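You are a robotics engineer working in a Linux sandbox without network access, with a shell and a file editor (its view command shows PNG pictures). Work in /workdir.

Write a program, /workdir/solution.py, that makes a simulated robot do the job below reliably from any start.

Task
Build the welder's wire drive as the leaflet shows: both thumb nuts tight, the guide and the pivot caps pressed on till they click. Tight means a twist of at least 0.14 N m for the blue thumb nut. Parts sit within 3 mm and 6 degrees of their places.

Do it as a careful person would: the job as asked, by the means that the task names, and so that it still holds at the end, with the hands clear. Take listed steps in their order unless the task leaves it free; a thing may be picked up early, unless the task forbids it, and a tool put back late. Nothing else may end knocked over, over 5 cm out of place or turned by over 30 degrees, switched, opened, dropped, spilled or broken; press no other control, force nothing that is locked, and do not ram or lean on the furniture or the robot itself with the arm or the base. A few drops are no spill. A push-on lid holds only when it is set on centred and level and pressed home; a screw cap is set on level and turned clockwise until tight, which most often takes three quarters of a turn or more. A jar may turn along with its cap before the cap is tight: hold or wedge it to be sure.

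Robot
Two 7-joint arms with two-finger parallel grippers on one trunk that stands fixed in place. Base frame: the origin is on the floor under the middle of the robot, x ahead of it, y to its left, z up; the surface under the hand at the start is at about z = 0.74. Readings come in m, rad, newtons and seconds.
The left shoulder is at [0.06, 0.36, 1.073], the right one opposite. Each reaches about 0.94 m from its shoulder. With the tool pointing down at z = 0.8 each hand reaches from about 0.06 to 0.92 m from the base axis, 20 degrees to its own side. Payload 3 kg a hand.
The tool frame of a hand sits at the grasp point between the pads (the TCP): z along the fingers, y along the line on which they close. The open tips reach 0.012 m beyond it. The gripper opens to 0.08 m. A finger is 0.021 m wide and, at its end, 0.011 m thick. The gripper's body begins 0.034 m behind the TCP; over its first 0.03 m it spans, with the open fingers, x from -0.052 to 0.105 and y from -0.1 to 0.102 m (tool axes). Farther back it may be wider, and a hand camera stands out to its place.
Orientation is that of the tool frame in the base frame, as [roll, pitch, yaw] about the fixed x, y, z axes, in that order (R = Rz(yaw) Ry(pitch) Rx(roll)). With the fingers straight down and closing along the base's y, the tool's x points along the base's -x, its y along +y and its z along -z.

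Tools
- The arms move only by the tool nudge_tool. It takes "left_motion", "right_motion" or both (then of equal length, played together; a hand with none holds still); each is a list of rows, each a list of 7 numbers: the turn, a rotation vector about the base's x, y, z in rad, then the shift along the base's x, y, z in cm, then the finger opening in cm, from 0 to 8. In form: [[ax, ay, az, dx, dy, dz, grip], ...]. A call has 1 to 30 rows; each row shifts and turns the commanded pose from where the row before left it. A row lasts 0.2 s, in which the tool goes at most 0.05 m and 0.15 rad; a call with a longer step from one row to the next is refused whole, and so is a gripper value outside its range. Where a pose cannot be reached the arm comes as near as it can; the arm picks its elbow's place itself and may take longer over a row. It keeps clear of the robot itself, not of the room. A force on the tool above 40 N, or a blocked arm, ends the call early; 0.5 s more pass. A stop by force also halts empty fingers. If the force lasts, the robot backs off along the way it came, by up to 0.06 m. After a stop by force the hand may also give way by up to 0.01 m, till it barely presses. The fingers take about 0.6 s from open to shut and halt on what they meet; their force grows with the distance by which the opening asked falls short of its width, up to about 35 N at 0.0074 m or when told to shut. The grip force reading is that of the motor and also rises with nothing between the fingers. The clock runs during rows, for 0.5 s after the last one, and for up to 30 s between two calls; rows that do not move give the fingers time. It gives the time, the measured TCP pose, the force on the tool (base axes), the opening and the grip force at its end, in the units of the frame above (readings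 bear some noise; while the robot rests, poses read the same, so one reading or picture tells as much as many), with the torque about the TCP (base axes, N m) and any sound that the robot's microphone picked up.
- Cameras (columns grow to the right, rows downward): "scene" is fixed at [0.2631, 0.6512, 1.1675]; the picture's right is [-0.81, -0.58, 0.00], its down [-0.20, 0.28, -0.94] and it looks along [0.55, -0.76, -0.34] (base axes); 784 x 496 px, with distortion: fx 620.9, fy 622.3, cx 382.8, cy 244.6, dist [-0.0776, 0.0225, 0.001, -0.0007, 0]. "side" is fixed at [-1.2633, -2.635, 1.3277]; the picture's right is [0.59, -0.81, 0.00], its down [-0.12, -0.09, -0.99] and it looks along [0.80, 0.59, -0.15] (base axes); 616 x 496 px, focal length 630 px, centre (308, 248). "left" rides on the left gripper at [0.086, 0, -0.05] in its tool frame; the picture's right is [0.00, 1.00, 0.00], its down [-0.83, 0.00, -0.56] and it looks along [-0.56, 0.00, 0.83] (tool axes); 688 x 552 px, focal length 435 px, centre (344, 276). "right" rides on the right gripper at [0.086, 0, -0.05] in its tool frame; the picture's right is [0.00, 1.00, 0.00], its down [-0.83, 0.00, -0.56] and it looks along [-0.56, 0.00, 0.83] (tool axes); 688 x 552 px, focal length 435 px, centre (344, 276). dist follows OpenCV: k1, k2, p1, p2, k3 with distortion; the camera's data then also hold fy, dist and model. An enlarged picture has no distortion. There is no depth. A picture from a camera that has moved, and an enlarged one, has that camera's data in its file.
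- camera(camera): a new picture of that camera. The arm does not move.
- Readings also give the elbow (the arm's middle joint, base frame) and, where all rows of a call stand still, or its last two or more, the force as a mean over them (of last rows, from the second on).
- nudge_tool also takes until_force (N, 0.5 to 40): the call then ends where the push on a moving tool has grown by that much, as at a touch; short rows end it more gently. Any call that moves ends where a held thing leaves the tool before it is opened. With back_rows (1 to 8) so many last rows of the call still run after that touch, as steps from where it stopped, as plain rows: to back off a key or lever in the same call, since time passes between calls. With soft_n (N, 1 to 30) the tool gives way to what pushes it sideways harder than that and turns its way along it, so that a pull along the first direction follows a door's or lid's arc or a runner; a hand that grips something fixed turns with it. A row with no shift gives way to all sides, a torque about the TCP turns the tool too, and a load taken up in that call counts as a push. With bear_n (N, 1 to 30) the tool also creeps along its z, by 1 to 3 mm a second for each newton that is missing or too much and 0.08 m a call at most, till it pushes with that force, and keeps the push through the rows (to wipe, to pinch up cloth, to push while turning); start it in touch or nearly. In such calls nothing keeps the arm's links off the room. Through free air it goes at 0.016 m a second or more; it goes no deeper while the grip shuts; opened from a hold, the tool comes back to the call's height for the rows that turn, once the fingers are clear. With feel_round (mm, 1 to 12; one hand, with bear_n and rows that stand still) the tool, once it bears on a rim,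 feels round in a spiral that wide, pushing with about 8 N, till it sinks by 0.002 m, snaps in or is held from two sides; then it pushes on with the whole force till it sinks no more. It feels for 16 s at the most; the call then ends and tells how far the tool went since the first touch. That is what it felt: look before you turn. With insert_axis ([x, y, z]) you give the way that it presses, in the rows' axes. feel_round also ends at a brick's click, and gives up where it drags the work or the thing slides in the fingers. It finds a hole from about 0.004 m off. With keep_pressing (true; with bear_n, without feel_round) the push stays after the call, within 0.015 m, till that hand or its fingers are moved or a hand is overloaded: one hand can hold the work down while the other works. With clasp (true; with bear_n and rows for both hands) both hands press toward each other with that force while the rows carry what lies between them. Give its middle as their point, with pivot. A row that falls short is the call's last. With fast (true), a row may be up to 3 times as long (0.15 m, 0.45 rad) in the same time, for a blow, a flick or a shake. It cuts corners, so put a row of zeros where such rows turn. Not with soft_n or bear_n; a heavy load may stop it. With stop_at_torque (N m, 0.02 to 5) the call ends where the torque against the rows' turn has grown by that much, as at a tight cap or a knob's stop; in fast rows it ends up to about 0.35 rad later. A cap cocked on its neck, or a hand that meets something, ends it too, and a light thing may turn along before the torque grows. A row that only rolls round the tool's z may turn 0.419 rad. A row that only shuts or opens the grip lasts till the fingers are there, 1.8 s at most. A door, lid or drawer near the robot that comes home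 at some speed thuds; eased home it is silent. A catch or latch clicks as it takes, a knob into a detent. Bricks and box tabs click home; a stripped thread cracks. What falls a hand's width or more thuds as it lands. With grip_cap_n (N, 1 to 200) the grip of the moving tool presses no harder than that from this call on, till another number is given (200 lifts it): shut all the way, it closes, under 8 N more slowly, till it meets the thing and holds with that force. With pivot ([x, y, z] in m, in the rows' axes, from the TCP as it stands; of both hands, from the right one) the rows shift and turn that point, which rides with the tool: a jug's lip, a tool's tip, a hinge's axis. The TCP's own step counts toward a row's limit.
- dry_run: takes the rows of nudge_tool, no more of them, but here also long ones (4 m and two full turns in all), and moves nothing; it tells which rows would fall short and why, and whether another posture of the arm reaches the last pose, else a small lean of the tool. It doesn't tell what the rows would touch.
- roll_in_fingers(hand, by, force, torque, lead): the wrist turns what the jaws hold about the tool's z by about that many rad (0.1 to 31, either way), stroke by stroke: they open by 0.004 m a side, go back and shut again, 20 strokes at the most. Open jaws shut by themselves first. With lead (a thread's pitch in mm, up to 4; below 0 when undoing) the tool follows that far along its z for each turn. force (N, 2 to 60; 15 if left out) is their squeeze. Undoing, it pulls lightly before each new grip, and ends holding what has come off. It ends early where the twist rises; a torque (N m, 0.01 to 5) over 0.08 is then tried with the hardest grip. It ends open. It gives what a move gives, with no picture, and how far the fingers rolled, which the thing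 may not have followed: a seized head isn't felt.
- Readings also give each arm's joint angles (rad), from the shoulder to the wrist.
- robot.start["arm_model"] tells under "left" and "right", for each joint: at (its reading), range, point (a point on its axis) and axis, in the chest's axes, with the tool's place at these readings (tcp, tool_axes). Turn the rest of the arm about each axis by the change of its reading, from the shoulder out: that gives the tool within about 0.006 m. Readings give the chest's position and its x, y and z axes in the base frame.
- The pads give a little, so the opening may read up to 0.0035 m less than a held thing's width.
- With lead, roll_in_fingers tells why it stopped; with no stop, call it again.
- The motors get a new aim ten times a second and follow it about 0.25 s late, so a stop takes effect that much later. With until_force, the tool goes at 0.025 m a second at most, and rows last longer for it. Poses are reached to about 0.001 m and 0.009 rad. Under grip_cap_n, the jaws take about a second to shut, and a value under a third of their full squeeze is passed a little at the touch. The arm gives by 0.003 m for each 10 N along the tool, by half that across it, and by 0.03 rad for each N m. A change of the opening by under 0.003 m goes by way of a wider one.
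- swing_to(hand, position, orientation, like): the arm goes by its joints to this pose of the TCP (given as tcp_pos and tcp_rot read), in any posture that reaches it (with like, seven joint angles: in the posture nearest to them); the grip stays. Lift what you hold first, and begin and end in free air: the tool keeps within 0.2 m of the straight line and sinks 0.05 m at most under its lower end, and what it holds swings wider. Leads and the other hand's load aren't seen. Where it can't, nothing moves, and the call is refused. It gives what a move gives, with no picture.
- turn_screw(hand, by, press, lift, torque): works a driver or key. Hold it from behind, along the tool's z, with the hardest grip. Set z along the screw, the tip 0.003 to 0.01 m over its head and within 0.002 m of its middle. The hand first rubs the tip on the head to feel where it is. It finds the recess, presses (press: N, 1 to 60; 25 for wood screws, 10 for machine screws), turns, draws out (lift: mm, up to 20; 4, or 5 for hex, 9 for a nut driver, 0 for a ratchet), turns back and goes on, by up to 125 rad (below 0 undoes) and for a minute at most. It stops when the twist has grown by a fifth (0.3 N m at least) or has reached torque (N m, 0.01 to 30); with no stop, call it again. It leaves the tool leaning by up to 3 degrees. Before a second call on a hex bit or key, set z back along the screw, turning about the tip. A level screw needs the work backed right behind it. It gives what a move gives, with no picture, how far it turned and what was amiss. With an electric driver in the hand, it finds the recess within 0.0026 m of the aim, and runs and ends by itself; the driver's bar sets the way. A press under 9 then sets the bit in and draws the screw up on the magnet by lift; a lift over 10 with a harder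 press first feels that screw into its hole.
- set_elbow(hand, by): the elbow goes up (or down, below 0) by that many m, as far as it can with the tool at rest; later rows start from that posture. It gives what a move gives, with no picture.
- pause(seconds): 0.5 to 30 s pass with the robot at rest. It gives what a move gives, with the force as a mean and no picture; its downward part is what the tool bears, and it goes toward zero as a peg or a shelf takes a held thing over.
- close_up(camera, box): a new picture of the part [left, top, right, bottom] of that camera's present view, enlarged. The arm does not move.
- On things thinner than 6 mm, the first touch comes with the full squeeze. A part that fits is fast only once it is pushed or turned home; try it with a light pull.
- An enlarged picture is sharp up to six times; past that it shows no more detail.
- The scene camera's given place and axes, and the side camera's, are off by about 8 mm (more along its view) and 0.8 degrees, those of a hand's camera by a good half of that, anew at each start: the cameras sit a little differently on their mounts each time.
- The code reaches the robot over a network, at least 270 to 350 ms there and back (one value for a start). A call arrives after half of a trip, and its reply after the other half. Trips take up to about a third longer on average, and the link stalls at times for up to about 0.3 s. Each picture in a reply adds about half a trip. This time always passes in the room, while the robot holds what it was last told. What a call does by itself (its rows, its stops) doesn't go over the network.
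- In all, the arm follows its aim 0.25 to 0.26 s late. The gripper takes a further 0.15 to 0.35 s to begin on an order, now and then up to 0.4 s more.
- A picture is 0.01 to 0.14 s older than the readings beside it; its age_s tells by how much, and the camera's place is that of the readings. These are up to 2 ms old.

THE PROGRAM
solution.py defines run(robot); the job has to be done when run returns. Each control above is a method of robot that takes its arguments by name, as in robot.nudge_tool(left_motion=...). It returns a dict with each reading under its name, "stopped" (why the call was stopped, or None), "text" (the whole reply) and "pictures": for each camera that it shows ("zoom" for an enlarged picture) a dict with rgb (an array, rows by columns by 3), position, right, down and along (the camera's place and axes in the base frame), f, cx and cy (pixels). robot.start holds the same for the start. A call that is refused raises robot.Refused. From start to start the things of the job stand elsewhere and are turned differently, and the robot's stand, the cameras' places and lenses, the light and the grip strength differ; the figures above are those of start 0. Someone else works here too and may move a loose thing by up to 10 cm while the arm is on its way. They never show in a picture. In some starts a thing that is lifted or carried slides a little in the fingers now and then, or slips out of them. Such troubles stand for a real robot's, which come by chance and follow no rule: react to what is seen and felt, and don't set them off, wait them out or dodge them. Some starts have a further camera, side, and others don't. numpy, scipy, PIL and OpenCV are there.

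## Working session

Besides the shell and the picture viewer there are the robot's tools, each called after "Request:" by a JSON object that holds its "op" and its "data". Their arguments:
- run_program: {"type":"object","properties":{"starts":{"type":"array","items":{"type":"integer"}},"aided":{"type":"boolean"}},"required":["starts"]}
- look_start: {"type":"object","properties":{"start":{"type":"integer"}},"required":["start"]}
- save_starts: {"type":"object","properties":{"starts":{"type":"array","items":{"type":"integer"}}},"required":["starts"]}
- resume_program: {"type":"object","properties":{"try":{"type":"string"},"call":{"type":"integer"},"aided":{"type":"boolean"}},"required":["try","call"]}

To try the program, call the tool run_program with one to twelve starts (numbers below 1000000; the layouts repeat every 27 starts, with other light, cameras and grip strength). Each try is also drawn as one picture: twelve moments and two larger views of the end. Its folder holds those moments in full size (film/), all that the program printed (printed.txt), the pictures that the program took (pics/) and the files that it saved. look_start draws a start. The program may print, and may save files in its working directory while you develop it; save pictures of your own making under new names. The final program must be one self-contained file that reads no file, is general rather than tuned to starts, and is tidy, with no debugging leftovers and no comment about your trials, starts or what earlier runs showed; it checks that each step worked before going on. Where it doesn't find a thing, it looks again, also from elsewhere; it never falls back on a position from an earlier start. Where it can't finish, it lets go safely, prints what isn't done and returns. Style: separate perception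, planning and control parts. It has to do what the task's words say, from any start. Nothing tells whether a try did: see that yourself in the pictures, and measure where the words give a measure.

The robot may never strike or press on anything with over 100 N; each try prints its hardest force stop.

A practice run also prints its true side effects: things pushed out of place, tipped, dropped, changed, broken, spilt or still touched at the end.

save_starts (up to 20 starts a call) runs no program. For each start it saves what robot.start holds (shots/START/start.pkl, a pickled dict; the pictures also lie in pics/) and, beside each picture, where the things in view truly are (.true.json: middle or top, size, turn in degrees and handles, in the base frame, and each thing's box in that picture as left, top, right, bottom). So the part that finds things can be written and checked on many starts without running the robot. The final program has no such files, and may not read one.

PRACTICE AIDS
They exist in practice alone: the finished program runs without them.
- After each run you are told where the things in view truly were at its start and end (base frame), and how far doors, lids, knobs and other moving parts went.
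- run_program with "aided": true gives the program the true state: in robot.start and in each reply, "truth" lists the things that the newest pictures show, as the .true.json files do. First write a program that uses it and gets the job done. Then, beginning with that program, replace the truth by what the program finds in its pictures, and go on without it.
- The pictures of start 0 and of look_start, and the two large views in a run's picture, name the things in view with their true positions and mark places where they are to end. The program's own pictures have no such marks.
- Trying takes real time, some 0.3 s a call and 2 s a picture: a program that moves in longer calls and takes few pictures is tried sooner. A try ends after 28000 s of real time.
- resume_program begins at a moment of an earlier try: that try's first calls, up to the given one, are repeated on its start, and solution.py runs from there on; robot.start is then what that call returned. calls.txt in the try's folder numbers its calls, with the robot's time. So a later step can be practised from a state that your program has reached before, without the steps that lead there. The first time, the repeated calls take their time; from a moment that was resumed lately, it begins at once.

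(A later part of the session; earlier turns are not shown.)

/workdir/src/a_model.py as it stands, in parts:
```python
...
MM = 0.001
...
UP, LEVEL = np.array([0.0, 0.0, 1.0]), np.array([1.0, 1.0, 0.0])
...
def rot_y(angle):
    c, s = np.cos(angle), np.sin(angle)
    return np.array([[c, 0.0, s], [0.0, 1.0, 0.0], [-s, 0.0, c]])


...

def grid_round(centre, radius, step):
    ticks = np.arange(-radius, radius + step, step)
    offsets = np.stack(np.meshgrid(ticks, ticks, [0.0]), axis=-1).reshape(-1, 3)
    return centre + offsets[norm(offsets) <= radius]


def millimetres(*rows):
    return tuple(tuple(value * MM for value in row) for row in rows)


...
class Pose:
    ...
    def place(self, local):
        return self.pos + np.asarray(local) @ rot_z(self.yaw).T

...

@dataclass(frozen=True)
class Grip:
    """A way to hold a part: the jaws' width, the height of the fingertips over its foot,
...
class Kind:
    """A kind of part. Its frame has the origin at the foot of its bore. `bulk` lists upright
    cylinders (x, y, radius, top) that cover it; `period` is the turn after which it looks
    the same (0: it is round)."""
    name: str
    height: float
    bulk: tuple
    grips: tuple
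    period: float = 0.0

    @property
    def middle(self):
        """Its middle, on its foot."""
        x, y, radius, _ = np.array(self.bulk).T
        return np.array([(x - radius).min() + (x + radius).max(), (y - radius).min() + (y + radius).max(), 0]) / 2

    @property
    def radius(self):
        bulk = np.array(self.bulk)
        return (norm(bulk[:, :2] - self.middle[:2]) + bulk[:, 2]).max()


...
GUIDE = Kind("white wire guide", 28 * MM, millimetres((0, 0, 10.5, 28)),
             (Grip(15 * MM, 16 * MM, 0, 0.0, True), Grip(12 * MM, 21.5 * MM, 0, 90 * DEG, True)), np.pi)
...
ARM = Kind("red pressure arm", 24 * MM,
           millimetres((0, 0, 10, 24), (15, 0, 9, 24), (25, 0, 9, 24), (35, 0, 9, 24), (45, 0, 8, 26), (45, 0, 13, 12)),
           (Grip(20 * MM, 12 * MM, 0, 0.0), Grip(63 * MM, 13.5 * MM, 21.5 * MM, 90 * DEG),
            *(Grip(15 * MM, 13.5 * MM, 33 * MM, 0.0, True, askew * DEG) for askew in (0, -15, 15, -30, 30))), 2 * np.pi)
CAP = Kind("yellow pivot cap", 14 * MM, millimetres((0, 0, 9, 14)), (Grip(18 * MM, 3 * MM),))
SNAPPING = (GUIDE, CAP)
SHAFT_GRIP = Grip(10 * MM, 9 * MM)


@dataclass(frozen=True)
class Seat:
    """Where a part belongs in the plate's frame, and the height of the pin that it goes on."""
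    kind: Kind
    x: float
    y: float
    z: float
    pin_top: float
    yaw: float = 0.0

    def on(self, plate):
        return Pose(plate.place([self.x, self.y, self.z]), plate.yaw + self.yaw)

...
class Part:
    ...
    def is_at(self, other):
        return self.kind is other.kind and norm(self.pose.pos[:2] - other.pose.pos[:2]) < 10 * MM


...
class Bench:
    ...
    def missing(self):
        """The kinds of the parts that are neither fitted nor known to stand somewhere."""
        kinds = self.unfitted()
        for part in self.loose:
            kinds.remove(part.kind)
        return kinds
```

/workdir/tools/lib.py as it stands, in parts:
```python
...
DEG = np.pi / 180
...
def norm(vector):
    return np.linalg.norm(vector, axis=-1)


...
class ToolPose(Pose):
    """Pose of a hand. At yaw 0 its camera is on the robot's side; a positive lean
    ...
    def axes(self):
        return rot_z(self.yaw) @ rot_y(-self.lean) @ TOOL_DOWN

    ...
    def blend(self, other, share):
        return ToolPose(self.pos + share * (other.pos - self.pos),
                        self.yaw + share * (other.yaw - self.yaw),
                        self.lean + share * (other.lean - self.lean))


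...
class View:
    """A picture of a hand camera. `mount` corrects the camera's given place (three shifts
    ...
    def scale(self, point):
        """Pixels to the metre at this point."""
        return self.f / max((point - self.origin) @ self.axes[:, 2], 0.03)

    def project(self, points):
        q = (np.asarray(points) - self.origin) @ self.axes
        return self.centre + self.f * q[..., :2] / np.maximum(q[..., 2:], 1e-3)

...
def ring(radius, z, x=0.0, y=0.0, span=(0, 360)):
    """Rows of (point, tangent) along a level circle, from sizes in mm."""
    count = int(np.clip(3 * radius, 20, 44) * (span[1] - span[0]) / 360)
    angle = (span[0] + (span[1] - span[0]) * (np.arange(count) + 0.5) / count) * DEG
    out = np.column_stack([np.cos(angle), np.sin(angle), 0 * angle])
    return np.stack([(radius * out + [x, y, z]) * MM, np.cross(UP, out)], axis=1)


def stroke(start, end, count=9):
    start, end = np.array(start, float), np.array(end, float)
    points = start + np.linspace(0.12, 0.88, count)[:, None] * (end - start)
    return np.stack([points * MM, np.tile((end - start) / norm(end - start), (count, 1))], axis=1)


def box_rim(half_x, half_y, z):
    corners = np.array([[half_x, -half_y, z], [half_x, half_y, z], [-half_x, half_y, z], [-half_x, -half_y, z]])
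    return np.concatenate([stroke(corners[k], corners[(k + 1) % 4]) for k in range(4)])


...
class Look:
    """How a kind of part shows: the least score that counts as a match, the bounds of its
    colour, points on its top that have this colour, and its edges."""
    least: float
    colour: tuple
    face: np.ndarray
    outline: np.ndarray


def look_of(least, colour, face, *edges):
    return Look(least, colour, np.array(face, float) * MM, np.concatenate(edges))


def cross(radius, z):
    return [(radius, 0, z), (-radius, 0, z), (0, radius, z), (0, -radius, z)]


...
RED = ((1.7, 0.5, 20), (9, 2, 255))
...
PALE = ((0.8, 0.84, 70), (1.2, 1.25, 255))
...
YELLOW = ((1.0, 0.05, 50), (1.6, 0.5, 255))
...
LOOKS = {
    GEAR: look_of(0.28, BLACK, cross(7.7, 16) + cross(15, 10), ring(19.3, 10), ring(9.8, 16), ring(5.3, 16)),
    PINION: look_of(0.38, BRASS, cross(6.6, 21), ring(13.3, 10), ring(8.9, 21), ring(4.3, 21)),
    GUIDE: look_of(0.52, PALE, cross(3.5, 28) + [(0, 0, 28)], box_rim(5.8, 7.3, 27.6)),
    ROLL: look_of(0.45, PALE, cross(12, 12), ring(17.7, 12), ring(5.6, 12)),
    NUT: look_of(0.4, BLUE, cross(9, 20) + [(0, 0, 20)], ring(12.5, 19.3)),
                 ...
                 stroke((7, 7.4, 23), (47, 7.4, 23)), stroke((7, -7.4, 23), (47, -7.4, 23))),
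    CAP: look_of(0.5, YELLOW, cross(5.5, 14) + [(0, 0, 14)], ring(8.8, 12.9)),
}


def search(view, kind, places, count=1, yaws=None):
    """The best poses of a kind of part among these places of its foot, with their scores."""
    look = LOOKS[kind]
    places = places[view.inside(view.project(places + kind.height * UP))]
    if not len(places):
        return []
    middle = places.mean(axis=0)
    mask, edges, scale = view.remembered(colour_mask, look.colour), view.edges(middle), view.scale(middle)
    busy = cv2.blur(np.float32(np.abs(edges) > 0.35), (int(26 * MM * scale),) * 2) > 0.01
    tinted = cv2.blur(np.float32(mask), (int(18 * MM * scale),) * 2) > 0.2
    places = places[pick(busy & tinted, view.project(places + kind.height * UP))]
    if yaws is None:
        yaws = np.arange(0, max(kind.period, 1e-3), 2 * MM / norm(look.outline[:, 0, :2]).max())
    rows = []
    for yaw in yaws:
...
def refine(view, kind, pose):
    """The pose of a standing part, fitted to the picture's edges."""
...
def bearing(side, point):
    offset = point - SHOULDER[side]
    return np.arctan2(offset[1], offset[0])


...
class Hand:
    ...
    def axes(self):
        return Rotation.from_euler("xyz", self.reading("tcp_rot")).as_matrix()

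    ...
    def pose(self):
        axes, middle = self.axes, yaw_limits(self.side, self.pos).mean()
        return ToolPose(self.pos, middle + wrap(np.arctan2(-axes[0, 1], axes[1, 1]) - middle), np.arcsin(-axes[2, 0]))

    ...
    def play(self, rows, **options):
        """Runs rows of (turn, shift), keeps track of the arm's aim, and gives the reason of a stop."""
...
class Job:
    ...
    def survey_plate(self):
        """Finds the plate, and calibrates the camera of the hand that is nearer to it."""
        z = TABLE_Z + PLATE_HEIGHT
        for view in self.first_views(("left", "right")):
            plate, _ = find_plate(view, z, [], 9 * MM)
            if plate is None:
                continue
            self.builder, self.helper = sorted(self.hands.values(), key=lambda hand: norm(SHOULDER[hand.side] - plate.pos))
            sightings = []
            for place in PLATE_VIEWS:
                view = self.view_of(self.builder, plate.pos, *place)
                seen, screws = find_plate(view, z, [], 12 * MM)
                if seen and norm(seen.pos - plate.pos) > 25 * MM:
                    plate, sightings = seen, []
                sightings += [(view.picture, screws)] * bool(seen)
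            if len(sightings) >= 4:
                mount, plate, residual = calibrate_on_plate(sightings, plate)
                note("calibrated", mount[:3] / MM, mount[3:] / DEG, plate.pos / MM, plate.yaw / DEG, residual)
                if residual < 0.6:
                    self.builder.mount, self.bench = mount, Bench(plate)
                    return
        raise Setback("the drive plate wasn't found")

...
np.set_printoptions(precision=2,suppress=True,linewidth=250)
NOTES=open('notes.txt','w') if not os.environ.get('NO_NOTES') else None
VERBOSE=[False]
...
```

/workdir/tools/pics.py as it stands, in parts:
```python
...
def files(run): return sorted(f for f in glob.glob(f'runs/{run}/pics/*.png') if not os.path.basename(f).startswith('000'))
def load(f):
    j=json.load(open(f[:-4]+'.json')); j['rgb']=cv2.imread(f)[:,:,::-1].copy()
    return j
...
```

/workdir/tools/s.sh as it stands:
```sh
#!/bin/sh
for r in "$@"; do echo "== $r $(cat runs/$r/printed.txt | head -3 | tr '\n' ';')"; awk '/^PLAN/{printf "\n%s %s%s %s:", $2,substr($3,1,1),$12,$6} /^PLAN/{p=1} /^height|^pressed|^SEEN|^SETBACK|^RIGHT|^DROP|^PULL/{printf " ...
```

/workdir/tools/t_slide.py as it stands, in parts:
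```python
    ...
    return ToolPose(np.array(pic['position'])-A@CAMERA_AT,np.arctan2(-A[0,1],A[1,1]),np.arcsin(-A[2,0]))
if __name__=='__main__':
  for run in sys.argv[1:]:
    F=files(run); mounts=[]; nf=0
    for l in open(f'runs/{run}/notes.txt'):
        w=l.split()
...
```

```bash
cd /workdir; cat > tools/e.sh <<'E'
#!/bin/sh
# events only
for f in runs/$1_start*/notes.txt; do echo "== $f $(head -2 $(dirname $f)/printed.txt | tr '\n' ';' | cut -c1-120)"; awk '/^PLAN/{k=$2 " " substr($3,1,1) $12; pl=$0; sub(/.* at /,"",pl); if(d){print "     next: " k " " pl; d=0}} /^play.*held thing left/{match($0,/p\[[^]]*\]/); print "  DROP " k " " pl " stop " substr($0,RSTART,RLENGTH) " line " NR; d=1; next} /^SETBACK/&&!/held thing left/{print "  " k ": " $0 " line " NR; d=1} /heard: (pop|crack)/{print "  POP/CRACK line " NR} /^RIGHT/{print}' $f | tr -s ' ' | cut -c1-170; done
E
chmod +x tools/e.sh; tools/e.sh 016; grep -h platescore runs/016_*/notes.txt | awk '{printf "%s ",$2}'; echo; for f in runs/016_*/notes.txt; do grep -A2 platescore $f | grep -c "^plate \["; done | tr '\n' ' '; W=150 tools/s.sh 016_start151 016_start9; grep -h "^torque" -A3 runs/016_*/notes.txt | grep -v play | awk '/^torque/{printf "%s ",$2} /^--/{print ""}' | head -20
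```

```text
== runs/016_start142/notes.txt 
 guide l8: SETBACK the white wire guide isn't where it was line 234
 next: guide l0 [ 646. -128. 788.] to [774. 231. 792.]
== runs/016_start143/notes.txt 
 DROP arm l0 [ 632. -134. 785.] to [710. 119. 803.] stop p[673.4 9.8 820.3] line 611
 next: arm l0 [650. -59. 785.] to [710. 119. 803.]
== runs/016_start145/notes.txt 
 DROP pinion l0 [665. -95. 784.] to [744. 367. 786.] stop p[662.6 94. 794.5] line 205
 next: pinion l0 [663. 3. 784.] to [744. 367. 786.]
 DROP roll r0 [ 804. -148. 774.] to [673. -97. 760.] stop p[ 743.3 -120.9 788.3] line 356
 next: roll r0 [ 792. -142. 774.] to [672. -98. 760.]
 DROP roll l0 [672. -98. 774.] to [730. 331. 802.] stop p[666.1 23.7 784.9] line 393
 next: roll l0 [672. -58. 774.] to [730. 331. 802.]
 nut l0: SETBACK the blue thumb nut isn't where it was line 454
 next: nut l0 [717. -39. 784.] to [782. 360. 814.]
== runs/016_start147/notes.txt 
== runs/016_start151/notes.txt 
 gear l4: SETBACK the black roll gear isn't where it was line 153
 next: gear l4 [639. 8. 774.] to [819. 251. 785.]
 DROP pinion l0 [664. -84. 784.] to [851. 273. 785.] stop p[731.7 77.8 793.7] line 233
 next: pinion l0 [687. 11. 784.] to [851. 273. 785.]
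 cap l0: SETBACK the yellow pivot cap has moved line 692
 next: cap l0 [ 677. -107. 774.] to [773. 219. 825.]
== runs/016_start9/notes.txt 
 arm l0: SETBACK the red pressure arm has moved line 506
 next: arm l0 [652. -54. 784.] to [633. 359. 802.]
0.32 0.20 0.19 0.30 0.38 0.41 0.34 0.47 0.44 0.38 0.31 0.48 0.21 0.11 0.14 0.30 0.39 0.25 0.51 0.31 0.46 0.39 0.45 0.37 0.16 0.15 0.22 0.30 0.37 0.14 0.50 0.33 0.38 0.41 0.48 0.27 0.24 0.21 0.12 0.25 0.16 0.40 0.43 0.34 0.15 0.44 0.24 0.48 0.39 0.11 0.32 0.28 0.37 0.17 0.31 0.47 0.46 0.32 0.28 0.44 0.28 0.28 0.20 0.27 0.17 0.43 0.52 0.33 0.38 0.37 0.32 0.52 
4 7 6 6 6 4 == 016_start151 
 PULL [845.8 252.5 806.2] -100.0 0.0 [-27.6 2.7 -0. ];gear l4 w48: SETBACK the black roll gear isn't where it was;gear l4 w48: h 19.3 h -0.5 seen -0.80;gear l0 w48: h 5.0 h -1.6 seen 0.40;pinion l0 w18: SETBACK the left hand was stopped on its way: the held thing left the tool;pinion l0 w18: h 17.0 h -0.8 seen -0.40;guide l0 w15: S0.0 -4.0 0.6 h -0.0 *snap pressed -1.0 seen 0.40;roll l0 w36: h 9.9 h -0.2 seen 0.40;roll l0 w36: h 9.2 h -0.4 seen 0.40;nut l-4 w26: h 5.5 @1896 n4 q0.2 seen 0.00;nut l0 w26: h 6.0 @1898 n4 q0.2 seen 0.00;arm l0 w20: S0.5 -4.0 0.7 h 22.0 h -0.3 seen -0.80;arm l0 w20: h 31.9 h 0.4 seen -1.60;cap r0 w18: S2.2 0.0 0.77;cap l0 w18: SETBACK the yellow pivot cap has moved;cap l0 w18: h 6.7 *snap h 0.0 seen 0.80;cap l0 w18: S-0.2 -4.0 0.8 h -0.3 *snap pressed -1.2 seen 0.40;
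== 016_start9 
;gear l4 w48: h 26.0 h -0.2 seen -1.20;gear l0 w48: h -0.1 seen 0.40;pinion l0 w18: h 10.3 h 9.8 h 9.2 h 13.1 h -0.5 seen -0.80;guide l0 w15: *snap h -0.4 seen 0.00;roll l0 w36: S3.5 0.0 0.4 h 10.1 h 0.1 seen 0.40;roll l0 w36: h 0.1 seen -0.40;nut l0 w26: h 5.1 @1899 n3 q0.2 seen 0.00;nut l4 w26: h 5.4 @1894 n5 q0.2 seen 0.00;arm l0 w20: SETBACK the red pressure arm has moved;arm l0 w20: S0.2 -2.0 0.7 h 30.7 h -0.2 seen -0.80;arm l0 w20: h 30.3 h -0.1 seen -0.40;cap l0 w18: h 7.6 *snap h -0.4 seen 0.00;cap l0 w18: h 0.7 *snap pressed -0.3 seen 0.40;
0.17 0.20 0.17 0.14 0.16 0.25 0.24 
0.09 0.17 0.20 0.26 
0.12 0.18 0.12 0.20 0.15 0.21 0.20 0.24 
0.23 0.20 0.23 
0.24 0.16 0.25 
0.23 0.20 0.20 
0.22 0.23 0.20 
0.20 0.15 0.21 0.18 0.18 0.09 0.20 0.31 
0.19 0.20 0.20 0.24 
0.21 0.19 0.20 0.26 
0.21 0.20 0.25 
0.18 0.15 0.22 0.21 0.20 
```

```bash
cd /workdir && cat > tools/ik.py <<'E'
import os,sys,pickle; os.environ['NO_NOTES']='1'; sys.path.insert(0,'tools')
from lib import *
AM=pickle.load(open('shots/0/start.pkl','rb'))['arm_model']
def fk(m,q):
    R=np.eye(3); t=np.array([0,0,1.073]); P=[];Ax=[]
    for k in range(7):
        p=np.array(m['point'][k]); a=np.array(m['axis'][k]); a/=norm(a)
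        P.append(R@p+t); Ax.append(R@a)
        r=cv2.Rodrigues(a*(q[k]-m['at'][k]))[0]
        t=t+R@(p-r@p); R=R@r
    return R@np.array(m['tcp'])+t, R@np.array(m['tool_axes']).T, np.array(P), np.array(Ax)
def ik(m,q,pose):
    lo,hi=np.array(m['range']).T
    for _ in range(25):
        p,R,P,Ax=fk(m,q)
        e=np.r_[pose.pos-p,0.3*Rotation.from_matrix(pose.axes@R.T).as_rotvec()]
        if norm(e)<2e-4: break
        J=np.r_[np.cross(Ax,p-P).T,0.3*Ax.T]
        q=np.clip(q+J.T@np.linalg.solve(J@J.T+1e-4*np.eye(6),e),lo,hi)
    return q,norm(e),P
if __name__=='__main__':
  for side,pts in (('left',[(0.65,-0.02),(0.72,0.1),(0.72,-0.08),(0.62,-0.15)]),('right',[(0.65,-0.02),(0.7,-0.2),(0.8,-0.15)])):
    m=AM[side]; lo,hi=np.array(m['range']).T
    for pt in pts:
        pos=np.r_[pt,0.79]; out=[]
        for rel in (range(-180,101,20) if side=='left' else range(180,-101,-20)):
            q=np.array(m['at']); a=ToolPose(fk(m,q)[0],0,0); b=ToolPose(pos+[0,0,0.1],bearing(side,pos)+rel*DEG,0); c=replace(b,lean=-60*DEG); d=replace(c,pos=pos)
            worst=0
            for u,v in ((a,b),(b,c),(c,d)):
                for s in np.linspace(0,1,12): q,e,P=ik(m,q,u.blend(v,s)); worst=max(worst,e)
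            mg=np.minimum(q-lo,hi-q)
            out.append(f"{rel}:"+('X' if worst>2e-3 else f"j{mg.argmin()+1}/{mg.min()/DEG:.0f},z{P[5][2]*1000:.0f}"))
        print(side,pt,' '.join(out))
E
python3 tools/ik.py
```

```text
left (0.65, -0.02) -180:X -160:j5/23,z966 -140:j2/53,z957 -120:j2/49,z950 -100:j2/42,z946 -80:j2/30,z945 -60:X -40:X -20:X 0:X 20:X 40:X 60:X 80:j2/28,z939 100:j2/38,z939
left (0.72, 0.1) -180:X -160:j5/23,z967 -140:j2/51,z957 -120:j2/48,z948 -100:j2/41,z945 -80:j2/27,z942 -60:X -40:X -20:X 0:X 20:X 40:X 60:X 80:j2/26,z939 100:j2/38,z940
left (0.72, -0.08) -180:X -160:j5/39,z961 -140:j2/39,z943 -120:j2/34,z935 -100:j2/17,z926 -80:X -60:X -40:X -20:X 0:X 20:X 40:X 60:X 80:X 100:j2/15,z921
left (0.62, -0.15) -180:X -160:j5/29,z961 -140:j2/46,z949 -120:j2/41,z942 -100:j2/31,z938 -80:X -60:X -40:X -20:X 0:X 20:X 40:X 60:X 80:X 100:j2/27,z928
right (0.65, -0.02) 180:X 160:j5/20,z969 140:j2/54,z960 120:j2/51,z952 100:j2/45,z948 80:j2/35,z948 60:X 40:X 20:X 0:X -20:X -40:X -60:X -80:j2/32,z941 -100:j2/40,z941
right (0.7, -0.2) 180:X 160:X 140:j2/54,z963 120:j2/53,z954 100:j2/48,z950 80:j2/39,z949 60:j2/24,z950 40:X 20:X 0:X -20:X -40:X -60:j2/23,z948 -80:j2/38,z946 -100:j2/46,z947
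right (0.8, -0.15) 180:X 160:j2/4,z936 140:j2/40,z948 120:j2/38,z938 100:j2/27,z933 80:X 60:X 40:X 20:X 0:X -20:X -40:X -60:X -80:X -100:j2/26,z929
```

```bash
cd /workdir && mkdir -p old/src_016 && cp src/* old/src_016/ && python3 - <<'E'
def sub(path, old, new):
    s=open(path).read()
    assert s.count(old)==1, (path, old, s.count(old))
    open(path,'w').write(s.replace(old,new))
def between(path, start, end, new):
    s=open(path).read()
    i=s.index(start); j=s.index(end,i)
    open(path,'w').write(s[:i]+new+s[j:])
A='src/a_model.py'; B='src/b_perception.py'; C='src/c_plan.py'; D='src/d_control.py'; E='src/e_job.py'
sub(A,'''@dataclass(frozen=True)
class Kind:''','''@dataclass(frozen=True, eq=False)
class Kind:''')
sub(A,'''    the same (0: it is round)."""''','''    the same (0: it is round). A part that has `fallen` over counts as a kind of its own: its
    x axis points to the side that has to go up, by `turn_up` at least, to tip it back."""''')
sub(A,'''    period: float = 0.0

    @property
    def middle''','''    period: float = 0.0
    fallen: "Kind | None" = None
    turn_up: float = 0.0

    @property
    def standing(self):
        return self.fallen or self

    @property
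    def middle''')
sub(A,'''SNAPPING = (GUIDE, CAP)
''','''SNAPPING = (GUIDE, CAP)


def fallen_kind(kind, height, bulk, grip, turn_up):
    return Kind(f"fallen {kind.name}", height * MM, millimetres(*bulk), (grip,), 2 * np.pi, kind, turn_up * DEG)


GUIDE_ON_TUBE = fallen_kind(GUIDE, 15, [(-8, 0, 9, 15), (7, 0, 9, 21)], Grip(15 * MM, 3 * MM, 13 * MM, 0.0, True), 63)
GUIDE_ON_SIDE = fallen_kind(GUIDE, 15, [(-8, 0, 8, 15), (6, 0, 11, 15)], Grip(12 * MM, 2 * MM, 20 * MM, 0.0, True), 72)
ARM_ON_SIDE = {sign: fallen_kind(ARM, 19, [(-12, -21.5 * sign, 11, 20), (0, -21.5 * sign, 11, 20), (0, 0, 8, 19),
                                           (-10, 23.5 * sign, 14, 26), (0, 23.5 * sign, 9, 21)],
                                 Grip(63 * MM, 3 * MM, 6 * MM, 0.0), 60) for sign in (-1, 1)}
ARM_ON_TOP = fallen_kind(ARM, 13, [(0, -24, 10, 24), (0, -8, 9, 13), (0, 5, 9, 13), (0, 21, 13, 26)],
                         Grip(68 * MM, 13 * MM, 0.0, 0.0), 60)
FALLEN = (GUIDE_ON_TUBE, GUIDE_ON_SIDE, *ARM_ON_SIDE.values(), ARM_ON_TOP)
''')
sub(A,'''            kinds.remove(part.kind)''','''            kinds.remove(part.kind.standing)''')
sub(A,'''        return self.kind is other.kind and norm(self.pose.pos[:2] - other.pose.pos[:2]) < 10 * MM''','''        return self.kind is other.kind and norm(self.pose.pos[:2] - other.pose.pos[:2]) < 10 * MM''')

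sub(B,'''def grid_round''' if False else '''    CAP: look_of(0.5, YELLOW, cross(5.5, 14) + [(0, 0, 14)], ring(8.8, 12.9)),
}
''','''    CAP: look_of(0.5, YELLOW, cross(5.5, 14) + [(0, 0, 14)], ring(8.8, 12.9)),
    GUIDE_ON_TUBE: look_of(0.45, PALE, [(-9, 4, 0), (-9, -4, 0), (11, 4, 0), (11, -4, 0)],
                           box_rim(13.8, 7.3, 0), stroke((-2, -7, 0), (-2, 7, 0)), ring(2, 4.5, 6)
                           ).moved(rot_y(-13 * DEG), (-1, 0, 14.8)),
    GUIDE_ON_SIDE: look_of(0.45, PALE, [(-9, 3, 15), (-9, -3, 15), (9, 3, 15), (9, -3, 15)],
                           box_rim(13.8, 5.8, 15), stroke((-2, -6, 15), (-2, 6, 15)),
                           *(stroke((x, y, 7.5), (x, 1.5 * y, 7.5), 4) for x in (4, 8) for y in (-7, 7)),
                           *(stroke((4, y, 7.5), (8, y, 7.5), 4) for y in (-10.5, 10.5))),
    **{kind: look_of(0.36, RED, [(34, 7, 18), (20, 7, 18), (0, 10, 6), (0, 10, 18)],
                     *(ring(radius, z, x, span=(25, 155)) for radius, z, x in ((10, 0, 0), (10, 24, 0), (13, 0, 45), (13, 12, 45))),
                     *(stroke((8, 7.5, z), (45, 7.5, z), 14) for z in (13, 23))
                     ).moved(np.array([[0, 0, 1], [sign, -0.067 * sign, 0], [0.067, 1, 0]]), (-18, -21.5 * sign, 10))
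       for sign, kind in ARM_ON_SIDE.items()},
    ARM_ON_TOP: look_of(0.4, RED, [(0, -17, 24), (0, -31, 24), (7, -24, 24), (-7, -24, 24), (0, -3, 12)],
                        ring(9.8, 24, 0, -24), ring(4.2, 24, 0, -24), ring(12.7, 26, 0, 21),
                        *(stroke((x, -15, 12), (x, 9, 12)) for x in (-7.4, 7.4))),
}
''')
sub(B,'''    outline: np.ndarray

''','''    outline: np.ndarray

    def moved(self, axes, shift):
        shift = np.array(shift) * MM
        return replace(self, face=self.face @ axes.T + shift, outline=self.outline @ axes.T + [shift, np.zeros(3)])

''')
E
sh tools/mk.sh; grep calibrated runs/015_start139/notes.txt runs/015_start147/notes.txt; cat > tools/t_fall.py <<'E'
import sys,os,re; os.environ['NO_NOTES']='1'; sys.path.insert(0,'/workdir/tools'); os.chdir('/workdir')
from lib import *
from pics import files,load
def mounts(run):
    L=[l for l in open(f'runs/{run}/notes.txt') if l.startswith('calibrated')]
    out=[]
    for l in L:
        a=re.findall(r'\[([^]]*)\]',l); out.append(np.r_[np.array(a[0].split(),float)*MM,np.array(a[1].split(),float)*DEG])
    return dict(zip(('left','right'),out))
def sides(run): return [l.split()[2] for l in open(f'runs/{run}/notes.txt') if l.startswith('pic ')]
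def view(run,i): return View(load(files(run)[i-1]),mounts(run)[sides(run)[i-1]])
NAMES={GUIDE:'G',GUIDE_ON_TUBE:'Gt',GUIDE_ON_SIDE:'Gs',ARM:'A',ARM_ON_SIDE[1]:'A+',ARM_ON_SIDE[-1]:'A-',ARM_ON_TOP:'At'}
def tile(v,p,kind,pose,rad=0.03,S=380):
    uv=v.project(p); r=rad*v.scale(p); k=S/2/r; M=np.float32([[k,0,S/2-uv[0]*k],[0,k,S/2-uv[1]*k]])
    im=cv2.warpAffine(v.rgb,M,(S,S),flags=cv2.INTER_CUBIC)[:,:,::-1].copy()
    if pose:
        for q in v.project(pose.place(LOOKS[kind].outline[:,0])): cv2.circle(im,tuple(np.int32(M@np.r_[q,1])),1,(0,255,0),-1)
        cv2.putText(im,NAMES[kind],(5,20),0,0.7,(0,0,255),2)
    return im
def trial(run,idx,p,kinds,rad=0.03):
    out=[]
    for i in idx:
        v=view(run,i); res=[]
        for k in kinds:
            r=search(v,k,grid_round(np.array(p),0.03,0.8*MM))
            if r: res.append((r[0][1],k,refine(v,k,r[0][0])))
        print(i,[(NAMES[k],round(s,2),np.round(q.pos[:2]*1000,1).tolist(),round(q.yaw/DEG)) for s,k,q in res])
        s,k,q=max(res,key=lambda r:r[0]-LOOKS[r[1]].least) if res else (0,None,None)
        out.append(tile(v,np.array(p)+0.012*UP,k,q,rad))
    return out
def save(out,cols=4):
    while len(out)%cols: out.append(out[0]*0)
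    cv2.imwrite('v/a.png',np.vstack([np.hstack(out[k:k+cols]) for k in range(0,len(out),cols)]))
if __name__=='__main__':
    out=trial('015_start139',[39,41,43,44],[0.682,-0.002,0.76],[GUIDE,GUIDE_ON_TUBE,GUIDE_ON_SIDE],0.022)
    out+=trial('015_start147',[98,99,100,101],[0.637,-0.045,0.76],[ARM,*ARM_ON_SIDE.values(),ARM_ON_TOP],0.045)
    save(out)
E
python3 tools/t_fall.py
```

```text
runs/015_start139/notes.txt:calibrated [-0.6   1.94 -2.16] [ 0.17 -0.03 -0.11] [683.01 323.92 785.96] -170.36 0.17
runs/015_start139/notes.txt:calibrated [-0.46  0.13 -1.12] [-0.38  0.18 -0.11] 12 0.32
runs/015_start147/notes.txt:calibrated [ 2.22  2.02 -4.14] [-0.18 -0.63 -0.28] [667.09 269.15 786.34] -28.36 0.13
runs/015_start147/notes.txt:calibrated [-1.99 -2.25 -0.1 ] [ 0.4  -0.3  -0.23] 12 0.22
39 [('G', np.float64(0.69), [662.9, -3.7], 28), ('Gt', np.float64(0.52), [684.1, 0.7], 201), ('Gs', np.float64(0.29), [677.7, -0.4], 205)]
41 [('G', np.float64(0.81), [666.0, -9.3], 31), ('Gt', np.float64(0.61), [684.6, 1.0], 208), ('Gs', np.float64(0.32), [677.6, -0.7], 31)]
43 [('G', np.float64(0.73), [658.6, -14.1], 124), ('Gt', np.float64(0.6), [677.5, -3.1], 31), ('Gs', np.float64(0.31), [689.6, 1.8], 213)]
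44 [('G', np.float64(0.78), [665.9, -10.7], 31), ('Gt', np.float64(0.66), [691.2, 5.2], 32), ('Gs', np.float64(0.3), [677.8, -0.7], 32)]
98 [('A', np.float64(0.35), [628.5, -16.0], 270), ('A-', np.float64(0.36), [644.3, -43.3], 349), ('A+', np.float64(0.26), [636.1, -39.1], 162), ('At', np.float64(0.3), [652.0, -20.8], 258)]
99 [('A', np.float64(0.19), [642.0, -26.7], 260), ('A-', np.float64(0.41), [645.0, -45.1], 345), ('A+', np.float64(0.32), [635.8, -39.5], 174), ('At', np.float64(0.27), [631.5, -47.0], 152)]
100 [('A', np.float64(0.22), [636.3, -23.0], 279), ('A-', np.float64(0.57), [645.5, -46.7], 348), ('A+', np.float64(0.4), [636.7, -41.6], 163), ('At', np.float64(0.29), [635.7, -46.9], 179)]
101 [('A', np.float64(0.29), [645.5, -18.7], 254), ('A-', np.float64(0.43), [646.0, -43.9], 349), ('A+', np.float64(0.29), [636.8, -42.3], 161), ('At', np.float64(0.31), [634.2, -40.5], 151)]
```

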